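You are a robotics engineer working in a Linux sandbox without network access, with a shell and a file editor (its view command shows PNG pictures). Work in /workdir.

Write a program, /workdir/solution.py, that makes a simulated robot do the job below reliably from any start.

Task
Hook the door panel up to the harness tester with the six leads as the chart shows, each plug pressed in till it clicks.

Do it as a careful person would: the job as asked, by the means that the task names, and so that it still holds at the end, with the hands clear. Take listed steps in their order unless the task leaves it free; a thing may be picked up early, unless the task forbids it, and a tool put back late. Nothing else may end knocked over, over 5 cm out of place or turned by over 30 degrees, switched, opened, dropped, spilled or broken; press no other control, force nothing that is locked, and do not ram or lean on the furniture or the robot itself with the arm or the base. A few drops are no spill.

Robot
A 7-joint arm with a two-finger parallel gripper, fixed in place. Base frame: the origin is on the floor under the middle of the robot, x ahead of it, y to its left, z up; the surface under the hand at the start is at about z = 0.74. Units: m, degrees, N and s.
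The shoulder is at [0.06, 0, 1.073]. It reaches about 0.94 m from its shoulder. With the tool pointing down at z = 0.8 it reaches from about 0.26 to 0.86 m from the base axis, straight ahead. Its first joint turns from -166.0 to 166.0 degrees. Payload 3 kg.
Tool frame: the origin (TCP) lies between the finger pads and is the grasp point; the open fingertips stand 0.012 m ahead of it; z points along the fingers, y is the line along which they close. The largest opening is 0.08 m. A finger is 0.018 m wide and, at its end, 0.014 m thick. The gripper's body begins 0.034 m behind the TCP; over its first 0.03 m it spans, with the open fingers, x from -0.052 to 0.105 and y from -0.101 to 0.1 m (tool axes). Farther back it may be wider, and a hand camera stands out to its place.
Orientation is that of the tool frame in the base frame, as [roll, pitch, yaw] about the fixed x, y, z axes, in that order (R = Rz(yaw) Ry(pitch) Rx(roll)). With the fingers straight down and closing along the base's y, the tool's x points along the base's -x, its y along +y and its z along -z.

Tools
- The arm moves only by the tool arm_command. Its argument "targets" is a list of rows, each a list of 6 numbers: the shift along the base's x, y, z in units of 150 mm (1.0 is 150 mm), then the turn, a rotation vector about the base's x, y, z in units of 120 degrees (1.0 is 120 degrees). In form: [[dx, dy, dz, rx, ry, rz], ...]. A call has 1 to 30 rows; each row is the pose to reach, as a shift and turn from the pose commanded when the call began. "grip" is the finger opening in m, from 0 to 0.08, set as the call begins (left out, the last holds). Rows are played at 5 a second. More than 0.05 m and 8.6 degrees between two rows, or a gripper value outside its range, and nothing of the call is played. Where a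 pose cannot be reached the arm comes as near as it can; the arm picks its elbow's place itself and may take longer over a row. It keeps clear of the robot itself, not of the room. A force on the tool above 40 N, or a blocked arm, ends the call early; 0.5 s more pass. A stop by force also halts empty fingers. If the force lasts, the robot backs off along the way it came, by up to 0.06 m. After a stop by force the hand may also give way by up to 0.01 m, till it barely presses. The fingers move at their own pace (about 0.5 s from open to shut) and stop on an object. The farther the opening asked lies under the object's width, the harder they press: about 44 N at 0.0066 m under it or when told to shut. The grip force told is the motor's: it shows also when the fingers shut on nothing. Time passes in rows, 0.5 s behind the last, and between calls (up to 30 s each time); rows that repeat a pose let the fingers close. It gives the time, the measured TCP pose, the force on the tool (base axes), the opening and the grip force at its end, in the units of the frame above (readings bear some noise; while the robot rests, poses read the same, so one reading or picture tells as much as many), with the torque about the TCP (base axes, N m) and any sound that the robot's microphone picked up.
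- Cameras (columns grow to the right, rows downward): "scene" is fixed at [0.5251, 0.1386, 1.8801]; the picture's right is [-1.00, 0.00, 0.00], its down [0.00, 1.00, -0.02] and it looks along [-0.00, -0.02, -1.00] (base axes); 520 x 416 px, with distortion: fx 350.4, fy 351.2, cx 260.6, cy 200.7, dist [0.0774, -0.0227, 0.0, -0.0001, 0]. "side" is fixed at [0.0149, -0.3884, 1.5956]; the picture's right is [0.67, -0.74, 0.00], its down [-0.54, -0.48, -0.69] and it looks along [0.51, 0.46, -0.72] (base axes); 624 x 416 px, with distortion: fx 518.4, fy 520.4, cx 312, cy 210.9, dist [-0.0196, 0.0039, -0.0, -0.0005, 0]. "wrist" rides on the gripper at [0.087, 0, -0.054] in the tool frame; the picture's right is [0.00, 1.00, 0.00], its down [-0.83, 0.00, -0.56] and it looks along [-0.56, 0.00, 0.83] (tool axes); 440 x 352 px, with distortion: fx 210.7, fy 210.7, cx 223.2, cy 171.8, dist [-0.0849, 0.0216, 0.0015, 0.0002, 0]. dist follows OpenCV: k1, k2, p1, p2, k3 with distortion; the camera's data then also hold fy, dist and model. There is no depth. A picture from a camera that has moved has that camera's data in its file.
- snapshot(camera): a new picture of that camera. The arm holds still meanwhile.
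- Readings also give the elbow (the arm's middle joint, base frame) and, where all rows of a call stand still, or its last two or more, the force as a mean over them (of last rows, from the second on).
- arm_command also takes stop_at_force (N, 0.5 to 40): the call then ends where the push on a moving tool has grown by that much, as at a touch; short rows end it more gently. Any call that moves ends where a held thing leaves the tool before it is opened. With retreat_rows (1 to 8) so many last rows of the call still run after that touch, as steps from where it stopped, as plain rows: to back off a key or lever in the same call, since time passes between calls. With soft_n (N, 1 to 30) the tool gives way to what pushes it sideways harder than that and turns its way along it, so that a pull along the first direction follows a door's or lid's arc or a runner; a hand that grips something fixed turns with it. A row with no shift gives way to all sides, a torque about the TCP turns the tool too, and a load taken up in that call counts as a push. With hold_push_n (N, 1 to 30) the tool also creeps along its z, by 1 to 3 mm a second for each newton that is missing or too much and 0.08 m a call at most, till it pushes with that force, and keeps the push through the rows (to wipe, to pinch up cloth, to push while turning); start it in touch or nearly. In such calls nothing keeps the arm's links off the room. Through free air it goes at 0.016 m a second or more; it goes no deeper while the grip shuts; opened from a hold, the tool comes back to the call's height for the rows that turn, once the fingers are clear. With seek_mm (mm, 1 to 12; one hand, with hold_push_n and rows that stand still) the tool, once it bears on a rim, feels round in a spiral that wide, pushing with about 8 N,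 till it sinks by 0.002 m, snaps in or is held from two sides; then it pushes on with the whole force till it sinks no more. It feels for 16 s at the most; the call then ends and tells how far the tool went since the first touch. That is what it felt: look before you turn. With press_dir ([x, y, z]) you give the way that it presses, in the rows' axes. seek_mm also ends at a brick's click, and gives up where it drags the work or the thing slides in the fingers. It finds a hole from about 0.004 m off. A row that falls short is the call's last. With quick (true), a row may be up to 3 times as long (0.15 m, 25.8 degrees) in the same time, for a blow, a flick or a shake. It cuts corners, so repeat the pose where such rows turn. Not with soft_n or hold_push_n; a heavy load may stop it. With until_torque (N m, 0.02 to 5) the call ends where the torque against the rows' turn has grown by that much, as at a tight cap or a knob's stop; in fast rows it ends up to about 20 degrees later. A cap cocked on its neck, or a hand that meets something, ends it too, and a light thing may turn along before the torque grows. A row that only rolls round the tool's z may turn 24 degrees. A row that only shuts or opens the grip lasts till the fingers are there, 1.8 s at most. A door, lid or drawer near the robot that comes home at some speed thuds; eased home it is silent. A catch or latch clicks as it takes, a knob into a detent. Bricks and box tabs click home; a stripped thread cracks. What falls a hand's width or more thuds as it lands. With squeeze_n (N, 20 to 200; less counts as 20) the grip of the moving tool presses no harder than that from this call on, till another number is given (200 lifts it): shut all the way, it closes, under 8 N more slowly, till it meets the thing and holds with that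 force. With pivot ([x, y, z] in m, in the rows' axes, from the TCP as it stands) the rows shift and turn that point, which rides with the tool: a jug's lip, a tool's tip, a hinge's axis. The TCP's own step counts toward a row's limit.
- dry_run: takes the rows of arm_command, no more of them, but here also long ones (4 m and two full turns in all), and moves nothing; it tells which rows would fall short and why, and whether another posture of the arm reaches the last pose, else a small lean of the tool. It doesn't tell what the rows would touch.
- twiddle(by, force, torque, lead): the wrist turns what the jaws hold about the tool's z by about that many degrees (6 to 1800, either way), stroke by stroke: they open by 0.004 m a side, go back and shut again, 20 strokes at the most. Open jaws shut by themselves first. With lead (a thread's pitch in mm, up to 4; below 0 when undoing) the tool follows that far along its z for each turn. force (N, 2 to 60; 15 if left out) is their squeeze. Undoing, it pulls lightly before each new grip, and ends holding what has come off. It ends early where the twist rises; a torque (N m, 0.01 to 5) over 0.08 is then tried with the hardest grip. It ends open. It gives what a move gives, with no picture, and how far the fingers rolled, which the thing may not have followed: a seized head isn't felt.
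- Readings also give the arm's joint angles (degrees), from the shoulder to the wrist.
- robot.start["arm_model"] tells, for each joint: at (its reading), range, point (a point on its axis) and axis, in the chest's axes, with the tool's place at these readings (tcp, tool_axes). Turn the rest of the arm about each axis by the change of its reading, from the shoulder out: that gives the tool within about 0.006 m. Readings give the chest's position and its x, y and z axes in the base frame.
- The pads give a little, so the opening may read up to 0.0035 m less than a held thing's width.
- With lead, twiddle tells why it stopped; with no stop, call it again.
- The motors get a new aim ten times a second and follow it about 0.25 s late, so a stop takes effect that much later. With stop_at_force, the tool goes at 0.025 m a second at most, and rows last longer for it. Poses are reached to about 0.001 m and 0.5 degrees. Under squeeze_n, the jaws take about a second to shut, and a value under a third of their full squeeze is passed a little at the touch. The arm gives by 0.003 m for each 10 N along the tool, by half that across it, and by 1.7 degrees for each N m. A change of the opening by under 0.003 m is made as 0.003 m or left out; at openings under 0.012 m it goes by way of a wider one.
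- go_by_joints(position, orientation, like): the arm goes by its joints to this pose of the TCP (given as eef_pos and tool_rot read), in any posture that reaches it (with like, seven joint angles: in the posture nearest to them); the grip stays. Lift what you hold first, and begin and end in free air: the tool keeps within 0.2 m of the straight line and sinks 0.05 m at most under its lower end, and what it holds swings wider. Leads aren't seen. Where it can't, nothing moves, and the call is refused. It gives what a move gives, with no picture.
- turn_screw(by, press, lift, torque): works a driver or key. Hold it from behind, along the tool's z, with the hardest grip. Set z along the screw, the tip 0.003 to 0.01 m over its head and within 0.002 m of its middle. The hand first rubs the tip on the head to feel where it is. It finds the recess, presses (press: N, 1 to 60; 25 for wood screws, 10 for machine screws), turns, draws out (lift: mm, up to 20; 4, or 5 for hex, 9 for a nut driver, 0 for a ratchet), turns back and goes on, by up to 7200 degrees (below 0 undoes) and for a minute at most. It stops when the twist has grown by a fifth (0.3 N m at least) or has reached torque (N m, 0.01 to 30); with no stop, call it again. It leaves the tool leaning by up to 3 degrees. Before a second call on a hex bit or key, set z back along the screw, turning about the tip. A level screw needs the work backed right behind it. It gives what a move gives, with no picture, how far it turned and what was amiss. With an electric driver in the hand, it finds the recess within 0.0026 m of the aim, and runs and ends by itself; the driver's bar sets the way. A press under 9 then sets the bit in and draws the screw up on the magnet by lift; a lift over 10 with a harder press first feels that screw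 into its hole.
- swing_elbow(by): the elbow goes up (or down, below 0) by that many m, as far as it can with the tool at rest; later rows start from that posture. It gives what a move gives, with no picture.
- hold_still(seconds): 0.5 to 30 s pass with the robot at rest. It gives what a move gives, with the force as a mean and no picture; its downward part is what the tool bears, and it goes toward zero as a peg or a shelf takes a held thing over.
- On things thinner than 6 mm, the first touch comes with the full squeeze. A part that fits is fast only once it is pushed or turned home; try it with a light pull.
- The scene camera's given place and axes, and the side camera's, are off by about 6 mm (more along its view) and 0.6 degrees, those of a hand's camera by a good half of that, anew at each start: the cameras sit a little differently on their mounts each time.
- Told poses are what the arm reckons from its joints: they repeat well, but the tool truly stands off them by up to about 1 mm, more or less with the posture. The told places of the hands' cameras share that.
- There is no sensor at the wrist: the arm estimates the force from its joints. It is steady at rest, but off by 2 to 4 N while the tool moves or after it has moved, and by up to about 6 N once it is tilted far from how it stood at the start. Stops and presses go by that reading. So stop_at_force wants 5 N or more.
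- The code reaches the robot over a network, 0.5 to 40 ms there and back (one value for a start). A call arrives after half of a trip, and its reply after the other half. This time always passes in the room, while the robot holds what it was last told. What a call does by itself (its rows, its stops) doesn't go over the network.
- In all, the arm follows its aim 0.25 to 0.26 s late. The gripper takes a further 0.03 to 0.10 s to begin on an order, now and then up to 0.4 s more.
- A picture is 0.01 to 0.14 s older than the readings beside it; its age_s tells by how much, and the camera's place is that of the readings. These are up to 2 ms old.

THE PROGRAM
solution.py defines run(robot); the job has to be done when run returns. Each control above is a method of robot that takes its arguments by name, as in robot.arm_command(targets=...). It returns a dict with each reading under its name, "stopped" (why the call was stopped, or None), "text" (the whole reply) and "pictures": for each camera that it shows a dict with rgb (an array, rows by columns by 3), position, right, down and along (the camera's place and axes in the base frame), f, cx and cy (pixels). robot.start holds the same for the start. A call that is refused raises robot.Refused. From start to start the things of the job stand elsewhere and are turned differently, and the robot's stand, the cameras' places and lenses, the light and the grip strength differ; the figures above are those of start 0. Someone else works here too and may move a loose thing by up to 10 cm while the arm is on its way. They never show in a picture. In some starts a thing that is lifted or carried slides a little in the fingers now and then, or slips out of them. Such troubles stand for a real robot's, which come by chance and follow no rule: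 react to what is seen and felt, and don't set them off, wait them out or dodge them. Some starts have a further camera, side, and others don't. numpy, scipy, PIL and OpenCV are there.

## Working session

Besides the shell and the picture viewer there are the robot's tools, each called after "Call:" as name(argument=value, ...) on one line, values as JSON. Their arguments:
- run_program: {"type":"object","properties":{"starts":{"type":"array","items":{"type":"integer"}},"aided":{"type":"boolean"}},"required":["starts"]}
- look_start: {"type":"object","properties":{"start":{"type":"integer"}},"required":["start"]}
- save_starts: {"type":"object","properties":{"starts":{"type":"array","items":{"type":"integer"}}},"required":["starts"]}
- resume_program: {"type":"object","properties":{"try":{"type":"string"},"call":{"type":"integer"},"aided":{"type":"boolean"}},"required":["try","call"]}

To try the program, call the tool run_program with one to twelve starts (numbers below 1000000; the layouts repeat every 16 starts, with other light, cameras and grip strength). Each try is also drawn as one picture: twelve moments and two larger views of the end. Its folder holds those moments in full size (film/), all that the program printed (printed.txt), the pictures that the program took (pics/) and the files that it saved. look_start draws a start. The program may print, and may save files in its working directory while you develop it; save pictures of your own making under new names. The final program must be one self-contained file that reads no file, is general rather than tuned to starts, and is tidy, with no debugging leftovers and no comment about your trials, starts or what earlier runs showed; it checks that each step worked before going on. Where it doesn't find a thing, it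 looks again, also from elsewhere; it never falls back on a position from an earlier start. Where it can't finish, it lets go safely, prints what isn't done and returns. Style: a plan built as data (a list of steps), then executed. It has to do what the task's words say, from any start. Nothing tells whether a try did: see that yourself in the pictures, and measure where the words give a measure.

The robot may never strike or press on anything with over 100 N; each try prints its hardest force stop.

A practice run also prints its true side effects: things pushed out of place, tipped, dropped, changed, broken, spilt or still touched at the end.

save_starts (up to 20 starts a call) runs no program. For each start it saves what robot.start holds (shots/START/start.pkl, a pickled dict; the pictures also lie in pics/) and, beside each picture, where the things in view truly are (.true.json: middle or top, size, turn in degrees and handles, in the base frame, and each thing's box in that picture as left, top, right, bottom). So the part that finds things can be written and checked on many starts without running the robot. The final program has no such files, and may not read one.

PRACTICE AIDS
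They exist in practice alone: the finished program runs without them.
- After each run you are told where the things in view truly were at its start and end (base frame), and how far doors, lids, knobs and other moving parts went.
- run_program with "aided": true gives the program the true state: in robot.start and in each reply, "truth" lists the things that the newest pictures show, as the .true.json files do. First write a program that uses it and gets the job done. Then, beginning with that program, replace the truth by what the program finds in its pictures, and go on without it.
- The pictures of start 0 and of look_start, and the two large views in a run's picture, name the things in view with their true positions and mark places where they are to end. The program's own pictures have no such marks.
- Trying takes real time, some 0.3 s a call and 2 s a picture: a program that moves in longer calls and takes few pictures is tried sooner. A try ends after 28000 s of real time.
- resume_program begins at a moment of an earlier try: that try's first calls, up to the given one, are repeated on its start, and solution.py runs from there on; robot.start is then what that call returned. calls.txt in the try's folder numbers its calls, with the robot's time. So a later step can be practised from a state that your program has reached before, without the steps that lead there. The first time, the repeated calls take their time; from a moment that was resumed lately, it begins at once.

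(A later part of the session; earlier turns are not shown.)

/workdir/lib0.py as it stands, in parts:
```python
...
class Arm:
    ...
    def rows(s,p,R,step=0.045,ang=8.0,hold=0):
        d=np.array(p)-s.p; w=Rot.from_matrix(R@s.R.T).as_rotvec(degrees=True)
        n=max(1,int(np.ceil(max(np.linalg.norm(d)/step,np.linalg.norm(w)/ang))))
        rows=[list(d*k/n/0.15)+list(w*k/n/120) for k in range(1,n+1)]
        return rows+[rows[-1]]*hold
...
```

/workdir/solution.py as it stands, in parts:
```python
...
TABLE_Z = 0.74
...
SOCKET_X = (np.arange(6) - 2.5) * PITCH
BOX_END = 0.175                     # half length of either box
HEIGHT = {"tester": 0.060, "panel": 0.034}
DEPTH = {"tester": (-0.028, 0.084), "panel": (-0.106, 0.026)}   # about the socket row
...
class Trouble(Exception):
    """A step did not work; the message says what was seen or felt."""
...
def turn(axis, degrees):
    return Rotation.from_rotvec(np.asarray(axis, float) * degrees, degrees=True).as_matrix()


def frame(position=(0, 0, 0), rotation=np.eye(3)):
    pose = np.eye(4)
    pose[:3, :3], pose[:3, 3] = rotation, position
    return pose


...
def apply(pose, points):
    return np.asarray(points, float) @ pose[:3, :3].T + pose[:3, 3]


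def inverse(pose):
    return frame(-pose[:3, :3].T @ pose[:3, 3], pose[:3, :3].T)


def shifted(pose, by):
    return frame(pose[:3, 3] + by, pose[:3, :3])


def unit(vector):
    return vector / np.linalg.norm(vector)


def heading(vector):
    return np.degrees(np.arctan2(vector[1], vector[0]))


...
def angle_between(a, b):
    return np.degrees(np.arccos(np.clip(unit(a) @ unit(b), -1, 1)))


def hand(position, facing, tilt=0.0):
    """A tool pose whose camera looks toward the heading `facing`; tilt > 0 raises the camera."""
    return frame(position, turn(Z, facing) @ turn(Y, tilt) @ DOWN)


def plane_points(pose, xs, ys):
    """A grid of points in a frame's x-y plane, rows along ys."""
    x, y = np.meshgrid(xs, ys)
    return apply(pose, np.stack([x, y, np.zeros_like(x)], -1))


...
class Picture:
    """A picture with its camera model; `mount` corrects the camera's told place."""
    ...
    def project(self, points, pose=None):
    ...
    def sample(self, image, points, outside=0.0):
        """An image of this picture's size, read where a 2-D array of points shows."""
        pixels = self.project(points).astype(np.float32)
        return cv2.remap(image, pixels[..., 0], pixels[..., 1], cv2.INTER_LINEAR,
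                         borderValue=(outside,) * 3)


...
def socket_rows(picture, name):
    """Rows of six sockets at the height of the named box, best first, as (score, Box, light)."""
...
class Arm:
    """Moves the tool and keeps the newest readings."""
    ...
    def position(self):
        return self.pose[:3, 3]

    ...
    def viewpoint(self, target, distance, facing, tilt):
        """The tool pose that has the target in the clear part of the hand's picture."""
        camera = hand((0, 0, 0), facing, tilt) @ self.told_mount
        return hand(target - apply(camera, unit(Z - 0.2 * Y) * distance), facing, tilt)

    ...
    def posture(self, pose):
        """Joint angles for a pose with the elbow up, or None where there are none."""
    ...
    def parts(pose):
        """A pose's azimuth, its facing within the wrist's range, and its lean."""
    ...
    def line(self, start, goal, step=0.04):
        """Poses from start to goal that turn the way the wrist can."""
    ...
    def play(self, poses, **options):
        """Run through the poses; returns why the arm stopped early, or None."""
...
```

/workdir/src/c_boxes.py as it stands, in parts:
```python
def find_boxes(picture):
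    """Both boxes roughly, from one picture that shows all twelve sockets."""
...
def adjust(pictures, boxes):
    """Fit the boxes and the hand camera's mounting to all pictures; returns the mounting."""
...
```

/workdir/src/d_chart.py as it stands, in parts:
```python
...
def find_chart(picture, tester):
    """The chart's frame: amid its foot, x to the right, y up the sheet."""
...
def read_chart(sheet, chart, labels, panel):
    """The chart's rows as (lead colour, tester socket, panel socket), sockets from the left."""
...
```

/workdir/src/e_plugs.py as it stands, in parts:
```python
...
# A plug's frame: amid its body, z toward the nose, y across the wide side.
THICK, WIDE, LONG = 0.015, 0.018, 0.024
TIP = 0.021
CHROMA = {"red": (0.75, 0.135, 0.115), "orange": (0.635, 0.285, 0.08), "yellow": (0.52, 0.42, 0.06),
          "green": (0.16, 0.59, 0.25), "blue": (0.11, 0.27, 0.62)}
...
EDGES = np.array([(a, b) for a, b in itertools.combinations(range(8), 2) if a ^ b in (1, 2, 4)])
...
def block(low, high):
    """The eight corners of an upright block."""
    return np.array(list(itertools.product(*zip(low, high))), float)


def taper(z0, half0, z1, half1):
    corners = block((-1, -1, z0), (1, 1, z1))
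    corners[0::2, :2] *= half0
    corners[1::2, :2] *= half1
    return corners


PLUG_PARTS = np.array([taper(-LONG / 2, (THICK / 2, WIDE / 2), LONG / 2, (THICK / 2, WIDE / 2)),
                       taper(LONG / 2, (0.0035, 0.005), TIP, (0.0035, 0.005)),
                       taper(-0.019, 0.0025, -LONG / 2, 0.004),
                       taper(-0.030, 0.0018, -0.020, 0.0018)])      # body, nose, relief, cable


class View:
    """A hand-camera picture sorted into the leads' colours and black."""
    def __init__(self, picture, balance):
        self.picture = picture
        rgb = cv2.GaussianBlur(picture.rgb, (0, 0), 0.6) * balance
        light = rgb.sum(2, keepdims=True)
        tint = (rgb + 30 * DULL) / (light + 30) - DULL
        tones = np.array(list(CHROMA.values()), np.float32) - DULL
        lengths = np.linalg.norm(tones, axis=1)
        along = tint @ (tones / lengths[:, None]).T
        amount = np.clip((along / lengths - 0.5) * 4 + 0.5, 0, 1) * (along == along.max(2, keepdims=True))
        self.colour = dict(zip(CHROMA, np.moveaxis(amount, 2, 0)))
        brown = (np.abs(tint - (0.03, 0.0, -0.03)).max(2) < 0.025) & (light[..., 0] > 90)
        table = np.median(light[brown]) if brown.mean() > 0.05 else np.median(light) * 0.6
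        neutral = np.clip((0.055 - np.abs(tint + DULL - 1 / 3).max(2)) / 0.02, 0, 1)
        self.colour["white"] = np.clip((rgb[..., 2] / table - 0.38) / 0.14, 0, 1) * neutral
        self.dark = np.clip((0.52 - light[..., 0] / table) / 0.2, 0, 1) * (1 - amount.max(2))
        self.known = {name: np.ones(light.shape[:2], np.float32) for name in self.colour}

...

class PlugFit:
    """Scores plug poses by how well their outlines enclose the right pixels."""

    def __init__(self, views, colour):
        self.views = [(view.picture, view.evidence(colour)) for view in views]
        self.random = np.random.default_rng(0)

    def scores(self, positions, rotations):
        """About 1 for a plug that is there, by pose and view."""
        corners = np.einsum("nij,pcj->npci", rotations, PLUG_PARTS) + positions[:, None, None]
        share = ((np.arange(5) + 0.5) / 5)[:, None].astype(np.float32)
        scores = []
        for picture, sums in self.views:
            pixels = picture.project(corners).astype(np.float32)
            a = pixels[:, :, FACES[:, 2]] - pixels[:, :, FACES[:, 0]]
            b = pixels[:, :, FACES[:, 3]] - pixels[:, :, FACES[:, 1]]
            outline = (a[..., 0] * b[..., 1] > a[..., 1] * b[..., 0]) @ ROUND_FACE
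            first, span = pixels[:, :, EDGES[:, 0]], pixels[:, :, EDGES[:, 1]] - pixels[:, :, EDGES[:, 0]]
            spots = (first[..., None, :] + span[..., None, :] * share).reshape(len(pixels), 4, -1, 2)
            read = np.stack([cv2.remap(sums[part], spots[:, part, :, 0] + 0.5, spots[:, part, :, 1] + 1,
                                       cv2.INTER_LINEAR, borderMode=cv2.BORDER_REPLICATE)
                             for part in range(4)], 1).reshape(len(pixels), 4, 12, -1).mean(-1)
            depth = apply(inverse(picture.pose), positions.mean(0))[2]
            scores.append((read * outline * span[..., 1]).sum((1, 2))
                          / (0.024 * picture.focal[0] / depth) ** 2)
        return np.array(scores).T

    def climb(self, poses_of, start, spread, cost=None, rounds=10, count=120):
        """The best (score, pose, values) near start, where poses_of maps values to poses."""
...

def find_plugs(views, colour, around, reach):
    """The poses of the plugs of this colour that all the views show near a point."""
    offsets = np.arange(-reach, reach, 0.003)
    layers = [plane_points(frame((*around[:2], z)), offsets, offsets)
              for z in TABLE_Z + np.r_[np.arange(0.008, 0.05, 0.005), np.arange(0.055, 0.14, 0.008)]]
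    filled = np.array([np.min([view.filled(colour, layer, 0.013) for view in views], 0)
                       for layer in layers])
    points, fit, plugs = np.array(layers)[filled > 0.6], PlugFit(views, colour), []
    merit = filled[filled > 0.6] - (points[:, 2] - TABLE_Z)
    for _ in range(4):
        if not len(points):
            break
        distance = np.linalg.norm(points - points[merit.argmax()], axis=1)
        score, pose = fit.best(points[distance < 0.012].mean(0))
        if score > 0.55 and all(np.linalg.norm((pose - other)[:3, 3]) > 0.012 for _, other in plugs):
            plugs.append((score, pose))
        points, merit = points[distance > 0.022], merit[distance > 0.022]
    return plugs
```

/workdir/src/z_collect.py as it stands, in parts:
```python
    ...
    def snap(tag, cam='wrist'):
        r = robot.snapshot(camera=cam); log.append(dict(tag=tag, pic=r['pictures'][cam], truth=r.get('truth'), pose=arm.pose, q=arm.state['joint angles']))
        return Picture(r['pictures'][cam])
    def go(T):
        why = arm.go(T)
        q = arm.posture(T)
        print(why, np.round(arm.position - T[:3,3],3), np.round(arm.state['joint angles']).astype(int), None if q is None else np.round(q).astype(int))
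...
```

View /workdir/v/plugs.png

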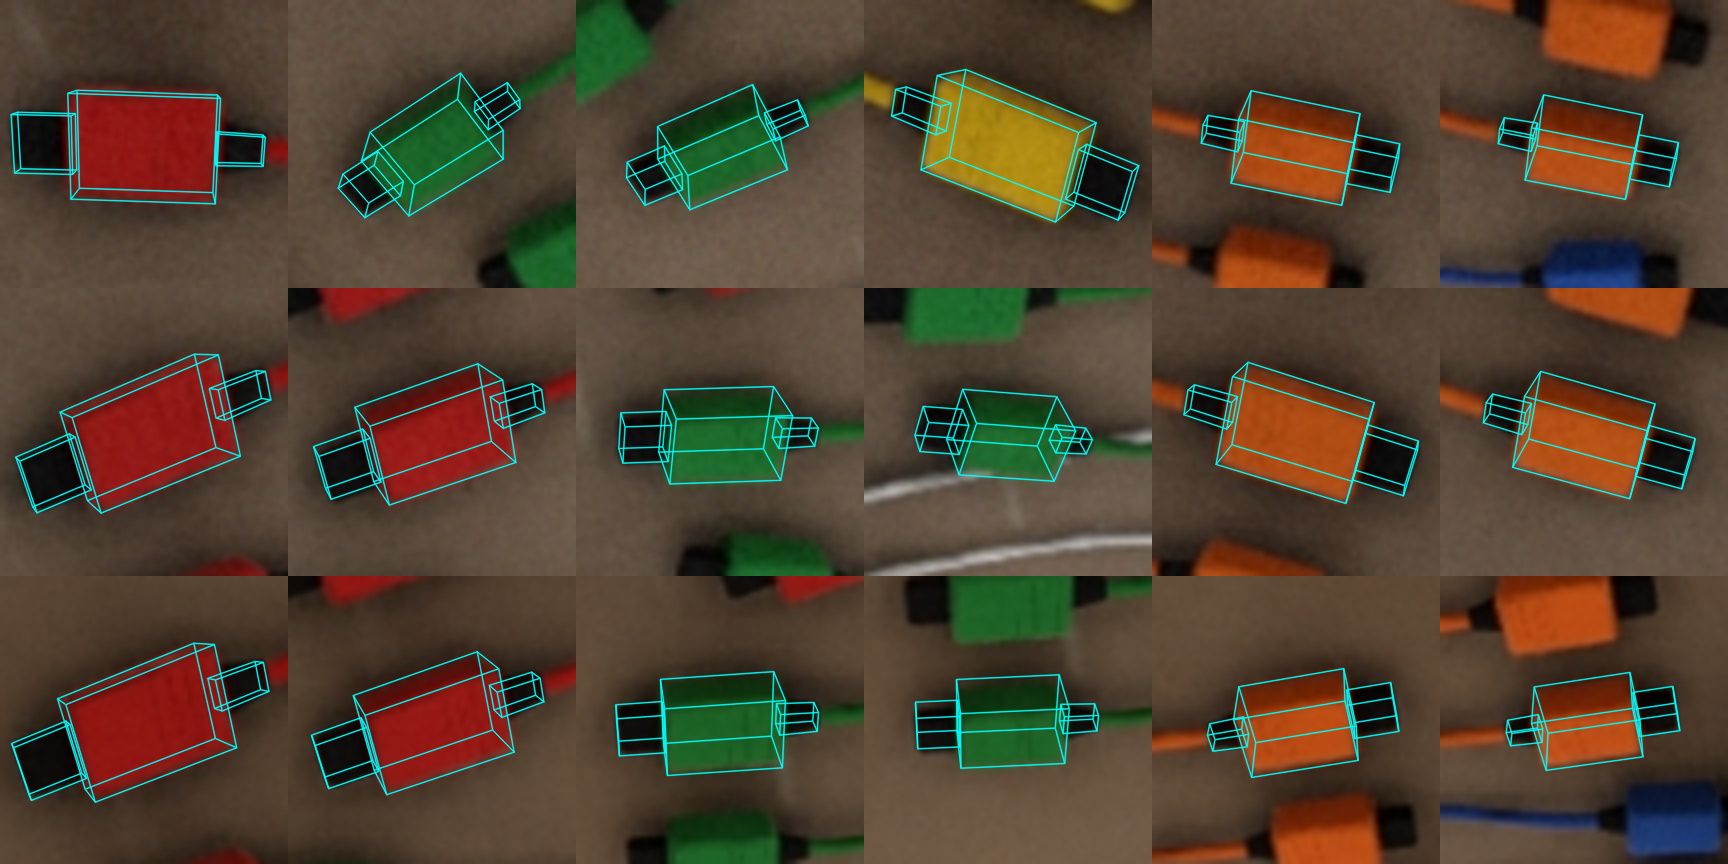

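```bash
cd /workdir && python - <<'E'
s=open('src/e_plugs.py').read()
s=s.replace('''THICK, WIDE, LONG = 0.015, 0.018, 0.024
TIP = 0.021
''','''THICK, WIDE, LONG = 0.015, 0.018, 0.028
TIP = 0.0245                        # from the body's middle to the end of the nose
NOSE = 0.011
''')
s=s.replace('''PLUG_PARTS = np.array([taper(-LONG / 2, (THICK / 2, WIDE / 2), LONG / 2, (THICK / 2, WIDE / 2)),
                       taper(LONG / 2, (0.0035, 0.005), TIP, (0.0035, 0.005)),
                       taper(-0.019, 0.0025, -LONG / 2, 0.004),
                       taper(-0.030, 0.0018, -0.020, 0.0018)])      # body, nose, relief, cable
''','''PLUG_PARTS = np.array([taper(-0.0135, (0.0073, 0.0088), 0.0135, (0.0073, 0.0088)),     # body
                       taper(0.0135, (0.0035, 0.005), TIP, (0.0035, 0.005)),           # nose
                       taper(-0.022, 0.0024, -0.0135, 0.0034),                         # sleeve
                       taper(-0.032, 0.0018, -0.023, 0.0018)])                         # cable
''')
a=s.index('        self.known = {name'); b=s.index('class PlugFit')
s=s[:a]+'''        self.bare = (np.abs(tint - (0.03, 0.0, -0.03)).max(2) < 0.04) & (self.dark < 0.2)
        self.open = np.ones(light.shape[:2], np.float32)
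        self.telling = {name: self.open.copy() for name in self.colour}

    def blank(self, corners, masks):
        """Clear the masks where a convex thing with these corners shows."""
        share = np.linspace(0, 1, 9)[:, None, None]
        points = (corners[EDGES[:, 0]] * share + corners[EDGES[:, 1]] * (1 - share)).reshape(-1, 3)
        points = points[apply(inverse(self.picture.pose), points)[:, 2] > 0.01]
        if len(points) > 2:
            outline = cv2.convexHull(np.rint(self.picture.project(points)).astype(np.int32))
            for mask in masks:
                cv2.fillConvexPoly(mask, outline, 0.0)

    def own(self, colour):
        return self.colour[colour] * self.telling[colour] * self.open

    def clutter(self):
        return np.max([self.own(colour) for colour in self.colour], 0)

    def evidence(self, colour):
        """For each part of a plug, what every pixel says for it, summed along the rows."""
        own, dark, telling = self.own(colour), self.dark, self.telling[colour]
        other = np.clip(1 - own - dark, 0, 1)
        black = dark - other - 0.2 * own
        votes = [own - other * telling - 0.2 * dark, black, black, own - 0.3 * other * telling]
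        return [np.cumsum(np.pad(v * self.open, 1), 1, dtype=np.float32) for v in votes]

    def filled(self, colour, points, size):
        """How far a patch of this size round each point has the colour, from 0 to 1."""
        distance = np.linalg.norm(points - self.picture.pose[:3, 3], axis=-1).mean()
        width = int(size * self.picture.focal[0] / distance) // 2 * 2 + 1
        return self.picture.sample(cv2.blur(self.own(colour), (width, width)), points)


'''+s[b:]
s=s.replace('(0.024 * picture.focal[0] / depth)','(0.027 * picture.focal[0] / depth)')
a=s.index('def find_plugs')
s=s[:a].rstrip()+'''

    def score(self, pose):
        return self.scores(pose[None, :3, 3], pose[None, :3, :3]).mean()

    def near(self, pose):
        """The best (score, pose) by a small level shift and turn."""
        def poses_of(v):
            spin = Rotation.from_rotvec(np.outer(v[:, 2], Z), degrees=True).as_matrix()
            return pose[:3, 3] + np.c_[v[:, :2], np.zeros(len(v))], spin @ pose[:3, :3]

        return self.climb(poses_of, (0, 0, 0), (0.002, 0.002, 4), rounds=7, count=80)[:2]


def find_plugs(views, colour, around, reach):
    """The plugs of this colour that all the views show near a point, as (score, pose)."""
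    offsets = np.arange(-reach, reach, 0.003)
    layers = np.array([plane_points(frame((*around[:2], TABLE_Z + z)), offsets, offsets)
                       for z in np.r_[np.arange(0.008, 0.05, 0.005), np.arange(0.055, 0.14, 0.008)]])
    filled = np.array([np.min([view.filled(colour, layer, 0.013) for view in views], 0)
                       for layer in layers])
    points, fit, plugs = layers[filled > 0.6], PlugFit(views, colour), []
    merit = filled[filled > 0.6] - 3 * (points[:, 2] - TABLE_Z)
    while len(points) and len(plugs) < 4:
        seed = points[merit.argmax()]
        plugs.append(fit.best(points[np.linalg.norm(points - seed, axis=1) < 0.012].mean(0)))
        apart = [np.linalg.norm(np.cross(points - centre, unit(centre - view.picture.pose[:3, 3])), axis=1)
                 for view in views for centre in (seed, plugs[-1][1][:3, 3])]
        keep = np.min(apart, 0) > 0.017
        points, merit = points[keep], merit[keep]
    return [(score, pose) for score, pose in plugs if score > 0.45]
'''
open('src/e_plugs.py','w').write(s)
E
cat > src/f_bench.py <<'E'


# ---------------------------------------------------------------- room for the hand

def skin(low, high, step):
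    """Points on the surface of a block."""
    axes = [np.linspace(a, b, int(abs(b - a) / step) + 2) for a, b in zip(low, high)]
    points = np.array(list(itertools.product(*axes)))
    return points[(np.isclose(points, low) | np.isclose(points, high)).any(1)]


HAND_BODY = np.vstack([skin((-0.023, -0.101, -0.046), (0.023, 0.101, -0.034), 0.012),     # palm
                       skin((-0.033, -0.103, -0.100), (0.033, 0.103, -0.046), 0.018),
                       skin((-0.054, -0.025, -0.100), (-0.033, 0.025, -0.044), 0.012),    # its back
                       skin((0.060, -0.030, -0.100), (0.106, 0.030, -0.056), 0.012),      # camera
                       skin((-0.05, -0.05, -0.28), (0.05, 0.05, -0.10), 0.03)])           # wrist
FINGER = np.vstack([skin((-0.009, 0, -0.009), (0.009, 0.014, 0.012), 0.007),
                    skin((-0.0105, 0.002, -0.034), (0.0105, 0.025, -0.016), 0.012)])


def finger_points(opening):
    return np.vstack([FINGER + Y * opening / 2, (FINGER + Y * opening / 2) * (1, -1, 1)])


class Bench:
    """What stands on the table, and which sockets hold a plug."""

    def __init__(self, tester, panel, chart):
        self.tester, self.panel, self.chart = tester, panel, chart
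        self.seated = {}                                        # (box, socket) -> colour
        self.middle = (tester.place[:3] + panel.place[:3]) / 2

    @staticmethod
    def bounds(box):
        near, far = DEPTH[box.name]
        return (-BOX_END, near, -HEIGHT[box.name]), (BOX_END, far, 0)

    def solids(self):
        """Everything rigid, as (frame, low corner, high corner)."""
        width, height = CHART_SIZE
        foot = frame(self.chart[:3, 3], turn(Z, heading(self.chart[:3, 0])))
        solids = [(box.pose, *self.bounds(box)) for box in (self.tester, self.panel)]
        solids += [(self.panel.pose, (-0.17, -0.103, 0), (0.16, -0.058, 0.021)),
                   (self.chart, (-width / 2 - 0.005, 0, -0.03), (width / 2 + 0.005, height + 0.005, 0.008)),
                   (foot, (-width / 2 - 0.005, 0, 0), (width / 2 + 0.005, 0.18, 0.006))]
        return solids + [(box.pose, (SOCKET_X[i] - 0.009, -0.008, 0), (SOCKET_X[i] + 0.009, 0.008, 0.034))
                         for box, i in self.seated]

    def clearance(self, points):
        """How far the points stay from the things on the table."""
        gaps = []
        for pose, low, high in self.solids():
            local = apply(inverse(pose), points)
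            gaps.append(np.maximum(low - local, local - high).max(-1).min())
        return min(gaps)

    def room(self, pose, opening):
        """How far the hand stays from those things and, but for its fingers, from a lying plug."""
        body, fingers = apply(pose, HAND_BODY), apply(pose, finger_points(opening))
        return min(self.clearance(np.vstack([body, fingers])), body[:, 2].min() - TABLE_Z - 0.012)

    def mask(self, view):
        """Tell a view where fixed things show in a lead's colour."""
        width, height = CHART_SIZE
        view.blank(apply(self.chart, block((-width / 2 - 0.005, -0.003, -0.02), (width / 2 + 0.005, height + 0.01, 0))),
                   view.telling.values())
        view.blank(apply(self.tester.pose, block((-0.17, 0.046, 0), (0.02, 0.084, 0))), [view.telling["blue"]])
        view.blank(apply(self.panel.pose, block((0.06, -0.10, 0), (0.105, -0.06, 0.018))),
                   [view.telling["orange"], view.telling["yellow"]])
        for box in (self.tester, self.panel):
            low, high = self.bounds(box)
            view.blank(apply(box.pose, block(np.array(low) - 0.002, np.array(high) + 0.002)),
                       [view.telling["white"]])
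E
cat > src/g_job.py <<'E'


# ---------------------------------------------------------------- the job

CABLE = 0.345                       # from plug to plug
CRUISE_Z = TABLE_Z + 0.26           # the tool passes over the plugged leads at this height
UPRIGHT = 12.0                      # a plug is stood up to this angle from the fingers' line


class Hold:
    """How a plug sits between the fingers: its middle, its angle toward the camera, the side held."""

    def __init__(self, x, z, angle, wide):
        self.x, self.z, self.angle, self.wide = x, z, angle, wide

    @property
    def pose(self):
        return frame((self.x, 0, self.z), turn(Y, self.angle) @ turn(Z, 0 if self.wide else 90))

    @property
    def tip(self):
        return apply(self.pose, Z * TIP)

    @property
    def width(self):
        return WIDE if self.wide else THICK


class Job:
    def __init__(self, robot):
        self.robot, self.arm = robot, Arm(robot)
        self.bench = self.balance = self.wiring = self.hold = None
        self.last_seen = {}                                     # colour -> where a loose plug lay
        self.views = []                                         # the newest pair of views

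    # ------------------------------------------------------------ moving and looking

    def move(self, *goals, **options):
        """A move through free air."""
        why = self.arm.go(*goals, **options)
        if why:
            raise Trouble(f"the arm stopped: {why}")
        if np.linalg.norm(self.arm.position - goals[-1][:3, 3]) > 0.006:
            raise Trouble("the arm fell short")

    def travel(self, goal, **options):
        """Up, across and down to the goal with an empty hand."""
        start = self.arm.pose
        floor = max(start[2, 3], goal[2, 3])
        for z in (floor, max(floor, CRUISE_Z), max(floor, CRUISE_Z + 0.1)):
            above = [shifted(pose, Z * (z - pose[2, 3])) for pose in (start, goal)]
            across = self.arm.line(*above)
            crowded = z < CRUISE_Z and self.bench and self.bench.seated and any(
                abs(apply(inverse(self.bench.panel.pose), pose[:3, 3])[0]) < BOX_END + 0.06 for pose in across)
            if not crowded and (not self.bench or min(self.bench.room(pose, 0.08) for pose in across) > 0.015):
                break
        self.move(*above, goal, goal, **options)

    def strain(self, pose):
        """How awkward a pose is for the arm: 0 is easy, infinite is out of reach."""
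        joints = self.arm.posture(pose)
        if joints is None:
            return np.inf
        excess = [abs(joints[4]) - 50, 5 - joints[5], abs(joints[6] + 45) - 130, 40 - joints[3], joints[3] - 160]
        return np.sum(np.maximum(excess, 0)) / 30

    def view(self, holding=False):
        view = View(self.arm.snap(), self.balance)
        self.bench.mask(view)
        pose, half = self.arm.pose, self.arm.state["opening"] / 2
        view.blank(apply(pose, block((-0.03, -0.1, -0.05), (0.027, 0.1, -0.033))), [view.open])
        for side in (-1, 1):
            finger = taper(-0.034, (0.012, 0.014), 0.013, (0.010, 0.008)) + Y * (half + 0.0075)
            finger[0::2, 1] += 0.006
            view.blank(apply(pose, finger * (1, side, 1)), [view.open])
        return view

    def look_at(self, target, distance):
        """Two views of a place on the table, from points well apart."""
        options = []
        outward = heading(target)
        for facing, tilt, further in itertools.product((0, -40, 40, 80), (15, 0, -15), (0, 0.05)):
            centre = self.arm.viewpoint(target, distance + further, outward + facing, tilt)
            pair = [shifted(centre, centre[:3, 1] * side * 0.3 * distance) for side in (-1, 1)]
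            options.append((abs(facing) / 80 + (15 - tilt) / 40 + further * 20, pair))
        best = (np.inf, None)
        for cost, pair in sorted(options, key=lambda option: option[0]):
            if cost < best[0] and min(self.bench.room(pose, 0.08) for pose in pair) > 0.02:
                best = min(best, (cost + sum(map(self.strain, pair)), pair), key=lambda option: option[0])
        if best[1] is None:
            raise Trouble("no place to look from")
        self.views = []
        for pose in sorted(best[1], key=lambda pose: np.linalg.norm(pose[:3, 3] - self.arm.position)):
            self.travel(pose, grip=0.08)
            self.views.append(self.view())
        return self.views

    # ------------------------------------------------------------ getting to know the bench

    def rough_boxes(self):
        """Find both boxes: where the fixed cameras show a row of sockets, else all round."""
        places = [(box.place[:3], box.away) for name, data in self.robot.start["pictures"].items()
                  for score, box, _ in socket_rows(Picture(data), "tester")[:2] if score > 0.7]
        places = places[:2] + [(apply(frame(Z * TABLE_Z, turn(Z, a)), X * 0.58), a) for a in (0, 40, -40, 75, -75)]
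        for place, away in places:
            self.travel(self.arm.viewpoint(place, 0.36, away, 15), grip=0.08)
            picture = self.arm.snap()
            boxes = find_boxes(picture)
            if boxes:
                return picture, boxes
        raise Trouble("the tester and the panel were not found")

    def survey(self):
        """Measure the boxes, the hand camera's mounting and the chart's place; read the chart."""
        overview, (tester, panel) = self.rough_boxes()
        gap, pictures = (tester.place[:3] + panel.place[:3]) / 2, [overview]
        for along, facing, tilt in ((0, 165, 12), (-0.03, 80, 0), (0, 0, 0), (0.03, -65, 22)):
            self.travel(self.arm.viewpoint(gap + tester.pose[:3, 0] * along, 0.21, tester.away + facing, tilt))
            pictures.append(self.arm.snap())
        self.travel(self.arm.viewpoint(apply(panel.pose, Y * -0.03), 0.2, panel.away, 20))
        labels = self.arm.snap()
        self.arm.correction = adjust(pictures + [labels], (tester, panel))
        paper = labels.sample(labels.rgb, plane_points(panel.pose, np.arange(-0.16, 0.16, 0.001),
                                                       np.arange(-0.04, -0.027, 0.001))).reshape(-1, 3)
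        white = paper[paper.sum(1) > np.percentile(paper.sum(1), 70)].mean(0)
        self.balance = white.mean() / white
        for along in (0, -0.1, 0.1):
            self.travel(self.arm.viewpoint(apply(tester.pose, (along, 0.23, 0.1)), 0.34, tester.away, -25))
            try:
                sheet = self.arm.snap()
                chart = find_chart(sheet, tester)
                self.wiring = read_chart(sheet, chart, labels, panel)
                self.bench = Bench(tester, panel, chart)
                return
            except Trouble as trouble:
                print(f"{trouble}; looking from elsewhere")
        raise Trouble("the chart could not be read")

    def loose_plugs(self, colour, around, reach):
        """The unplugged plugs of this colour in the newest views."""
        sockets = [box.sockets[i] + Z * LONG / 2 for (box, i), c in self.bench.seated.items() if c == colour]
        plugs = [pose for _, pose in find_plugs(self.views, colour, around, reach)
                 if all(np.linalg.norm(pose[:3, 3] - socket) > 0.025 for socket in sockets)]
        if plugs:
            self.last_seen[colour] = np.mean([pose[:3, 3] for pose in plugs[:2]], 0)
        return plugs[:2]

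    def scan_table(self):
        """Note where the leads lie."""
        self.sides = {}
        for side in (1, -1):
            place = self.bench.middle + self.bench.panel.pose[:3, 0] * 0.3 * side
            place[2] = TABLE_Z
            self.sides[side] = self.look_at(place + self.bench.panel.pose[:3, 1] * 0.02, 0.36)
            for colour, _, _ in self.wiring:
                self.loose_plugs(colour, place, 0.26)

    def locate(self, colour):
        """Look for the loose plugs of a lead: where they were, then all over the table."""
        pose = self.bench.panel.pose
        places = [apply(pose, (x, y, -HEIGHT["panel"])) for x, y in
                  ((-0.3, 0.05), (0.3, 0.05), (0, 0.03), (-0.45, 0), (0.45, 0), (-0.25, 0.2), (0.25, 0.2))]
        if colour in self.last_seen:
            places.sort(key=lambda place: np.linalg.norm(place - self.last_seen[colour]))
            places.insert(0, None)
        for place in places:
            try:
                if place is not None:
                    self.look_at(place, 0.36)
                    if not self.loose_plugs(colour, place, 0.26):
                        continue
                for _ in range(2):
                    place = self.last_seen[colour]
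                    self.look_at(place, 0.23)
                    plugs = self.loose_plugs(colour, place, 0.15)
                    if not plugs or np.linalg.norm(self.last_seen[colour] - place) < 0.06:
                        break
                if plugs:
                    return plugs
            except Trouble as trouble:
                print(f"{trouble}; looking from elsewhere")
        raise Trouble(f"no loose {colour} plug was found")

    # ------------------------------------------------------------ picking a plug up

    def grasps(self, plug, must_be_wide):
        """Ways to take a plug, as (cost, tool pose, hold, opening)."""
        clutter = [(view.picture, view.clutter()) for view in self.views]
        for wide, flip, angle, roll, skew in itertools.product(
                (True, False), (0, 180), range(-90, 91, 10), (0, -12, 12, -22, 22, -34, 34), (0, -14, 14)):
            hold = Hold(0, 0.004, angle, wide)
            hold.x, _, hold.z = apply(hold.pose, Z * 0.003)
            hold.x += 0.002 * np.sign(angle)
            pose = (plug @ frame(rotation=turn(Z, flip + roll)) @ inverse(hold.pose)
                    @ frame(rotation=turn(Z, skew)))
            lean = angle_between(pose[:3, 2], -Z)
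            if lean > 42 or (must_be_wide and not wide):
                continue
            opening = hold.width + 0.009 + 0.0002 * abs(roll) + 0.0004 * abs(skew)
            fingers = apply(pose, finger_points(opening))
            rise = max(TABLE_Z + 0.003 - fingers[:, 2].min(), 0)
            pose = shifted(pose, Z * rise)
            hold.x, _, hold.z = apply(inverse(pose), plug[:3, 3])
            low = fingers[fingers[:, 2] + rise < TABLE_Z + 0.017][None] + Z * rise
            crowd = np.min([picture.sample(mask, low) for picture, mask in clutter], 0).sum() if low.size else 0
            cost = (max(abs(angle) - 15, 0) / 50 + (abs(roll) / 20) ** 2 + abs(skew) / 14 + lean / 150
                    + 0.15 * (angle < 0) + crowd / 8 + rise * 60)
            yield cost, pose, hold, opening

    def best_grasp(self, plugs, must_be_wide):
        options = [(*grasp, plug) for plug in plugs for grasp in self.grasps(plug, must_be_wide)]
        best = (np.inf, None)
        for cost, pose, hold, opening, plug in sorted(options, key=lambda option: option[0]):
            if cost >= best[0]:
                break
            hover = shifted(pose, pose[:3, 2] * -0.05)
            room = min(self.bench.room(pose, opening), self.bench.room(hover, opening))
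            if room > 0.004:
                cost += max(0.01 - room, 0) * 50 + max(self.strain(pose), self.strain(hover))
                best = min(best, (cost, (pose, hold, opening, plug)), key=lambda option: option[0])
        if best[1] is None:
            raise Trouble("the hand has no room to take the plug")
        return best[1]

    def pick(self, colour, must_be_wide):
        pose, hold, opening, plug = self.best_grasp(self.locate(colour), must_be_wide)
        self.travel(shifted(pose, pose[:3, 2] * -0.05), grip=opening)
        score, seen = PlugFit([self.view()], colour).near(plug)
        if score < 0.35 or np.linalg.norm((seen - plug)[:3, 3]) > 0.007:
            raise Trouble("the plug is no longer where it lay")
        pose = seen @ inverse(plug) @ pose
        self.move(shifted(pose, pose[:3, 2] * -0.018))
        self.arm.go(pose, stop_at_force=9)
        if np.linalg.norm(self.arm.position - pose[:3, 3]) > 0.004:
            raise Trouble("the fingers met something beside the plug")
        self.arm.play([self.arm.pose], grip=0.0, squeeze_n=20)
        width = self.arm.state["opening"]
        if not THICK - 0.002 < width < WIDE + 0.001:
            raise Trouble(f"the fingers closed to {width:.4f} m, which is no plug")
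        hold.wide = width > (THICK + WIDE) / 2 - 0.0003
        self.hold = hold
        self.move(shifted(self.arm.pose, Z * 0.06), step=0.02)
        self.measure(colour, (0.003, 0.003, 8))

    def measure(self, colour, spread, wall=None):
        """See how the plug sits in the fingers; wall = (n, d) adds that n . tip = d in tool axes."""
        if not THICK - 0.002 < self.arm.state["opening"] < WIDE + 0.001:
            self.hold = None
            raise Trouble("the plug has slipped out")
        old, tool = self.hold, self.arm.pose
        fit = PlugFit([self.view()], colour)

        def poses_of(v):
            spin = Rotation.from_rotvec(np.outer(v[:, 2] - old.angle, Y), degrees=True).as_matrix()
            return apply(tool, np.c_[v[:, 0], np.zeros(len(v)), v[:, 1]]), tool[:3, :3] @ spin @ old.pose[:3, :3]

        def cost(positions, rotations):
            local = apply(inverse(tool), positions)
            return 0.002 * (((local - old.pose[:3, 3]) / spread[0]) ** 2).sum(1)

        score, _, values = fit.climb(poses_of, (old.x, old.z, old.angle), spread, cost)
        self.hold = Hold(*values, old.wide)
        return score

    # ------------------------------------------------------------ standing a plug up

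    def walls(self):
        """Top edges to lever a plug's nose against, as (point, outward direction)."""
        for box, y in ((self.bench.tester, 0.04), (self.bench.tester, 0.0), (self.bench.panel, -0.035)):
            for side in (-1, 1):
                yield apply(box.pose, (side * BOX_END, y, 0)), box.pose[:3, 0] * side

    def levering(self, edge, outward, lean):
        """Tool poses that swing the held plug into line by leaning its nose on a wall."""
        hold, sign = self.hold, np.sign(self.hold.angle)
        axis = hold.pose[:3, 2]
        lever = (hold.tip - Z * 0.003) @ axis + 0.005
        pivot = hold.tip - axis * lever
        facing = heading(outward * sign)
        half = 0.0035 if hold.wide else 0.005
        lean = min(lean, abs(hold.angle) - UPRIGHT)
        slants = np.linspace(abs(hold.angle) - lean, UPRIGHT, int((abs(hold.angle) - lean - UPRIGHT) / 4) + 2)
        stages = [(slant, lean) for slant in slants] + [(UPRIGHT, a) for a in np.linspace(lean, 0, int(lean / 4) + 1)[1:]]
        poses = []
        for (slant, tilt), depth in zip(stages, np.linspace(0.011, 0.007, len(stages))):
            sin, cos = np.sin(np.radians(slant)), np.cos(np.radians(slant))
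            pose = hand(edge + outward * (lever * sin + half * cos) + Z * (lever * cos - depth), facing, -sign * tilt)
            poses.append(pose @ frame(-pivot))
        after = Hold(0, 0, sign * UPRIGHT, hold.wide)
        after.x, _, after.z = pivot + after.pose[:3, 2] * (lever - TIP)
        return [shifted(poses[0], outward * 0.005)] + poses, after

    def stand_up(self, colour, anchor):
        """Turn the held plug until it points along the fingers."""
        best = (np.inf, None)
        for (edge, outward), lean in itertools.product(self.walls(), (24, 16, 8, 0)):
            poses, after = self.levering(edge, outward, lean)
            cost = np.linalg.norm(edge - self.arm.position) * 5 + (24 - lean) / 40
            if anchor is not None:
                cost += max(np.linalg.norm(edge - anchor) - 0.18, 0) * 30
            if cost < best[0] and min(self.bench.room(pose, self.hold.width) for pose in poses[::3] + poses[-1:]) > 0.003:
                cost += max(self.strain(poses[0]), self.strain(poses[-1]))
                best = min(best, (cost, (poses, after, outward)), key=lambda option: option[0])
        if best[1] is None:
            raise Trouble("no wall to stand the plug up against")
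        poses, after, outward = best[1]
        self.carry(shifted(poses[0], Z * 0.03 + outward * 0.01), anchor, TABLE_Z + 0.15)
        self.move(poses[0], step=0.015)
        self.move(*poses[1:], squeeze_n=20)
        self.hold = after
        self.move(shifted(self.arm.pose, outward * 0.004), shifted(self.arm.pose, outward * 0.015 + Z * 0.04), step=0.02)
        self.measure(colour, (0.003, 0.003, 6))

    def carry(self, goal, anchor, z):
        """Take the held plug over to a goal at about this height, as far as its lead allows."""
        start = self.arm.pose
        z = max(z, goal[2, 3])
        across = self.arm.line(shifted(start, Z * (z - start[2, 3])), shifted(goal, Z * (z - goal[2, 3])), 0.025)
        across.insert(0, shifted(start, Z * (z - start[2, 3])))
        if anchor is not None:
            for pose in across:
                apart = np.linalg.norm((pose[:3, 3] - anchor)[:2])
                top = anchor[2] + np.sqrt(max((CABLE - 0.09) ** 2 - apart ** 2, 0))
                pose[2, 3] = min(z, max(top, min(start[2, 3], goal[2, 3])))
        self.move(*across, goal, step=0.03)

    # ------------------------------------------------------------ plugging in

    def insertion(self, box, index, toward):
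        """The tool pose with the held plug's tip at the socket's mouth."""
        best = (np.inf, None)
        for facing in box.away + np.array((0, 180) if self.hold.wide else (90, -90)):
            pose = hand(box.sockets[index], facing, -self.hold.angle) @ frame(-self.hold.tip)
            tail = turn(Z, facing)[:, 0] * np.sign(self.hold.angle)
            if self.bench.room(shifted(pose, -Z * NOSE), self.hold.width) > -0.002:
                swing = abs(self.arm.parts(pose)[1] - self.arm.parts(self.arm.pose)[1])
                cost = self.strain(pose) + swing / 200 - 0.3 * tail @ unit(toward - pose[:3, 3])
                best = min(best, (cost, pose), key=lambda option: option[0])
        if best[1] is None:
            raise Trouble("the hand has no room at the socket")
        return best[1]

    def tail_place(self, index):
        """A clear place on the table for the loose end of a lead whose other end is in the panel."""
        side, panel = np.sign(SOCKET_X[index]), self.bench.panel
        x = max(abs(SOCKET_X[index]) + 0.24, BOX_END + 0.12)
        return apply(panel.pose, (side * x, 0.02, -HEIGHT["panel"]))

    def lay_tail(self, box, index):
        """Lift the lead clear, lay its loose end beside the boxes, and come in over the socket."""
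        place = self.tail_place(index)
        goal = shifted(self.insertion(box, index, place), Z * 0.05)
        top = TABLE_Z + CABLE + 0.05
        start = self.arm.pose
        over = frame((*place[:2], top), goal[:3, :3])
        if np.linalg.norm((start - over)[:2, 3]) > 0.3:
            top += 0.17
        self.move(shifted(start, Z * (top - start[2, 3])), shifted(over, Z * (top - over[2, 3])), step=0.03)
        rise = np.arctan2(goal[2, 3] - TABLE_Z, np.linalg.norm((goal[:3, 3] - place)[:2]))
        inward = unit((goal[:3, 3] - place) * (1, 1, 0))
        arc = [frame(place + radius * (inward * np.cos(a) + Z * np.sin(a)), goal[:3, :3])
               for a, radius in zip(np.linspace(np.pi / 2, rise, 12),
                                    np.linspace(CABLE - 0.06, np.linalg.norm(goal[:3, 3] - place), 12))]
        self.move(*arc, step=0.025)
        return place

    def press_home(self, colour, box, index, toward):
        self.arm.play([self.arm.pose] * 2, grip=0.0, squeeze_n=200)
        self.measure(colour, (0.001, 0.001, 2))
        pose = self.insertion(box, index, toward)
        self.move(shifted(pose, Z * 0.004), step=0.015)
        self.arm.play([self.arm.pose] * 5, hold_push_n=25, seek_mm=4, press_dir=[0, 0, -1])
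        depth = pose[2, 3] - self.arm.position[2]
        heard = "snap" in self.arm.state["text"] or "click" in self.arm.state["text"]
        print(f"  pressed {depth * 1000:.1f} mm deep, click {heard}", np.round((self.arm.position - pose[:3, 3]) @ box.pose[:3, :3] * 1000, 1))
        if not heard:
            raise Trouble("no click")
        self.bench.seated[box, index] = colour

    def let_go(self):
        self.arm.play([self.arm.pose], grip=self.hold.width + 0.012)
        self.hold = None
        self.move(shifted(self.arm.pose, Z * 0.04), step=0.015)
        self.move(shifted(self.arm.pose, Z * (CRUISE_Z - self.arm.position[2])), step=0.03)

    def plug_in(self, colour, box, index):
        anchors = [b.sockets[i] + Z * 0.035 for (b, i), c in self.bench.seated.items() if c == colour]
        anchor = anchors[0] if anchors else None
        self.pick(colour, box is self.bench.panel)
        for _ in range(3):
            if abs(self.hold.angle) > UPRIGHT + 10:
                self.stand_up(colour, anchor)
        if anchor is None:
            toward = self.last_seen[colour] = self.lay_tail(box, index)
        else:
            toward = anchor
            self.carry(shifted(self.insertion(box, index, anchor), Z * 0.05), anchor, CRUISE_Z - 0.02)
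        self.press_home(colour, box, index, toward)
        self.let_go()
E
cat > src/z_dev.py <<'E'


# ======== dev tail ========
import pickle, time, traceback
LOG = []
class Spy:
    def __init__(s, robot): s._r = robot; s.start = robot.start; s.n = 0; s.truth = None; s.job = None
    def __getattr__(s, name):
        f = getattr(s._r, name)
        def call(**kw):
            r = f(**kw); s.n += 1
            if r.get('truth'): s.truth = r['truth']
            if name == 'arm_command':
                extra = {k: v for k, v in r.items() if k not in ('stopped','text','clock','eef_pos','tool_rot','contact_force','torque','opening','finger_force','joint angles','elbow','chest position','chest axes','pictures','truth','mean force',"joints allow a turn about the tool's z of")}
                F = np.linalg.norm(r['contact_force'])
                LOG.append(dict(kind='move', n=s.n, kw={k: v for k, v in kw.items() if k != 'targets'}, rows=len(kw['targets']), r={k: v for k, v in r.items() if k not in ('pictures', 'truth', 'text')}))
                if r['stopped'] or extra or F > 7: note('call', s.n, 'F', np.round(r['contact_force'], 1), r['stopped'], extra)
            if name == 'snapshot':
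                a = s.job.arm
                LOG.append(dict(kind='pic', n=s.n, cam=kw['camera'], pic=r['pictures'][kw['camera']], truth=r.get('truth'), pose=a.pose, opening=a.state['opening'], stack=[x.name for x in traceback.extract_stack()[:-1] if x.name not in ('call', 'wrapped')][-5:]))
            return r
        return call
NOTES = []
def note(*a):
    NOTES.append(' '.join(str(x) for x in a))
print = note
def wrap_method(name, after):
    f = getattr(Job, name)
    def wrapped(self, *a, **k):
        r = f(self, *a, **k); after(self, r, *a, **k); return r
    setattr(Job, name, wrapped)
def true_hold(job, colour):
    best = None
    for t in job.robot.truth or []:
        if t['name'] == colour + ' plug':
            c = apply(inverse(job.arm.pose), t['centre'])
            if np.linalg.norm(c) < 0.04: best = (np.round(c * 1000, 1).tolist(), t.get('tilt'))
    return best
def after_measure(job, score, colour, *a, **k):
    h = job.hold; c = apply(h.pose, Z * 0.005); ax = job.arm.pose[:3, :3] @ h.pose[:3, 2]
    LOG.append(dict(kind='hold', n=job.robot.n, hold=(h.x, h.z, h.angle, h.wide), colour=colour, score=score))
    note('  hold@%d' % job.robot.n, 'x %.1f z %.1f ang %.1f wide %d score %.2f' % (h.x * 1000, h.z * 1000, h.angle, h.wide, score), '| est c', np.round(c[[0, 2]] * 1000, 1), 'tilt %.0f' % angle_between(ax, -Z), '| true', true_hold(job, colour))
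wrap_method('measure', after_measure)
def after_grasp(job, r, plugs, *a, **k):
    pose, hold, opening, plug = r; P = inverse(job.bench.panel.pose) @ plug
    LOG.append(dict(kind='plugs', n=job.robot.n, plugs=plugs, chosen=plug))
    note('  grasp@%d' % job.robot.n, 'plug', np.round(P[:2, 3], 3), 'h %.1f' % ((plug[2, 3] - TABLE_Z) * 1000), 'head %.0f pitch %.0f xup %.2f' % (heading(P[:3, 2]), 90 - angle_between(plug[:3, 2], Z), abs(plug[2, 0])), '| hold %.1f %.1f %d wide %d' % (hold.x * 1000, hold.z * 1000, hold.angle, hold.wide), 'lean %.0f open %.3f' % (angle_between(pose[:3, 2], -Z), opening), 'of', len(plugs))
wrap_method('best_grasp', after_grasp)
def finish(job):
    import builtins
    b = job.bench
    pickle.dump(dict(log=LOG, corr=job.arm.correction, balance=job.balance, bench=b and (b.tester.place, b.panel.place, b.chart)), open('log.pkl', 'wb'))
    open('notes.txt', 'w').write('\n'.join(NOTES) + '\n')
E
cat > src/zz_run.py <<'E'
def run(robot):
    spy = Spy(robot); job = spy.job = Job(spy)
    try:
        job.survey(); job.scan_table()
        note(job.wiring, {k: np.round(apply(inverse(job.bench.panel.pose), v)[:2], 2).tolist() for k, v in job.last_seen.items()})
        for colour, t, p in sorted(job.wiring, key=lambda w: abs(SOCKET_X[w[2]]))[:2]:
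            note('==', colour, 'panel', p, 'call', spy.n); job.plug_in(colour, job.bench.panel, p)
            note('==', colour, 'tester', t, 'call', spy.n); job.plug_in(colour, job.bench.tester, t)
    except Exception:
        note(traceback.format_exc()[-600:])
    for cam in robot.start['pictures']: job.arm.snap(cam)
    finish(job)
E
mv src/z_collect.py old_collect.py
cat > build.sh <<'E'
#!/bin/bash
cd /workdir; cat src/[a-y]_*.py src/z_dev.py src/zz_run.py > solution.py; python -c "import ast;ast.parse(open('solution.py').read())" && python -m pyflakes solution.py 2>/dev/null | head
E
chmod +x build.sh; ./build.sh
```

```text
(no output)
```

Call:
run_program(starts=[0,10], aided=true)

```text
start 0: the program ran to its end; ended at 146 s after 79 calls; force stops 0; side effects: hk yellow lead b is still touched; picture: runs/011_start0/film.png
truly, at the start (base frame, m): red lead middle [0.434, 0.527, 0.745]; red plug middle [0.411, 0.418, 0.747], turned 69.0 degrees; red plug middle [0.451, 0.417, 0.747], turned -1.0 degrees; green lead middle [0.494, 0.555, 0.744]; green plug middle [0.529, 0.455, 0.747], turned -42.0 degrees; green plug middle [0.566, 0.462, 0.747], turned 117.0 degrees; white lead middle [0.645, 0.486, 0.743]; white plug middle [0.603, 0.382, 0.747], turned -175.0 degrees; white plug middle [0.642, 0.374, 0.747], turned -60.0 degrees; yellow lead middle [0.483, -0.266, 0.743]; yellow plug middle [0.46, -0.156, 0.747], turned 95.0 degrees; yellow plug middle [0.5, -0.155, 0.747], turned -156.0 degrees; orange lead middle [0.439, -0.184, 0.744]; orange plug middle [0.439, -0.072, 0.747], turned 70.0 degrees; orange plug middle [0.478, -0.083, 0.747], turned 105.0 degrees; blue lead middle [0.723, -0.231, 0.743]
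truly, at the end (base frame, m): red lead middle [0.434, 0.527, 0.745]; red plug middle [0.411, 0.418, 0.747], turned 70.0 degrees; red plug middle [0.451, 0.417, 0.747], turned 3.0 degrees; green lead middle [0.494, 0.555, 0.744]; green plug middle [0.529, 0.454, 0.748], turned -58.0 degrees; green plug middle [0.566, 0.462, 0.747], turned 153.0 degrees; white lead middle [0.645, 0.486, 0.743]; white plug middle [0.603, 0.382, 0.747], turned -175.0 degrees; white plug middle [0.642, 0.374, 0.747], turned -60.0 degrees; yellow lead middle [0.537, 0.039, 0.825]; yellow plug middle [0.484, 0.175, 0.783], turned -8.0 degrees; yellow plug middle [0.578, -0.048, 0.86], turned 151.0 degrees; orange lead middle [0.576, -0.16, 0.743]; orange plug middle [0.477, -0.095, 0.747], turned 161.0 degrees; orange plug middle [0.509, -0.087, 0.747], turned -77.0 degrees; blue lead middle [0.723, -0.231, 0.743]

start 10: the program ran to its end; ended at 143 s after 75 calls; force stops 0; side effects: hk yellow lead b is still touched; hk yellow lead is still touched; picture: runs/011_start10/film.png
truly, at the start (base frame, m): red lead middle [0.503, 0.445, 0.743]; red plug middle [0.527, 0.335, 0.747], turned -123.0 degrees; red plug middle [0.564, 0.351, 0.747], turned -28.0 degrees; green lead middle [0.632, 0.469, 0.744]; green plug middle [0.613, 0.349, 0.747], turned 99.0 degrees; green plug middle [0.656, 0.37, 0.748], turned -99.0 degrees; white lead middle [0.688, 0.402, 0.743]; white plug middle [0.687, 0.291, 0.747], turned -89.0 degrees; white plug middle [0.728, 0.296, 0.747], turned -87.0 degrees; yellow lead middle [0.502, -0.318, 0.744]; yellow plug middle [0.464, -0.211, 0.747], turned 64.0 degrees; yellow plug middle [0.504, -0.208, 0.747], turned -75.0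 degrees; orange lead middle [0.541, -0.339, 0.744]; orange plug middle [0.556, -0.227, 0.747], turned 119.0 degrees; orange plug middle [0.594, -0.24, 0.747], turned 166.0 degrees; blue lead middle [0.828, -0.219, 0.743]
truly, at the end (base frame, m): red lead middle [0.503, 0.445, 0.743]; red plug middle [0.527, 0.335, 0.747], turned -123.0 degrees; red plug middle [0.564, 0.351, 0.747], turned -28.0 degrees; green lead middle [0.631, 0.468, 0.744]; green plug middle [0.613, 0.349, 0.747], turned 99.0 degrees; green plug middle [0.656, 0.369, 0.748], turned -98.0 degrees; white lead middle [0.688, 0.402, 0.743]; white plug middle [0.687, 0.291, 0.747], turned -76.0 degrees; white plug middle [0.728, 0.296, 0.747], turned -99.0 degrees; yellow lead middle [0.653, 0.1, 0.827]; yellow plug middle [0.562, 0.062, 0.783], turned -5.0 degrees; yellow plug middle [0.665, 0.193, 0.82], turned -180.0 degrees; orange lead middle [0.453, -0.267, 0.743]; orange plug middle [0.543, -0.213, 0.747], turned -149.0 degrees; orange plug middle [0.565, -0.237, 0.747], turned 23.0 degrees; blue lead middle [0.828, -0.219, 0.743]
```

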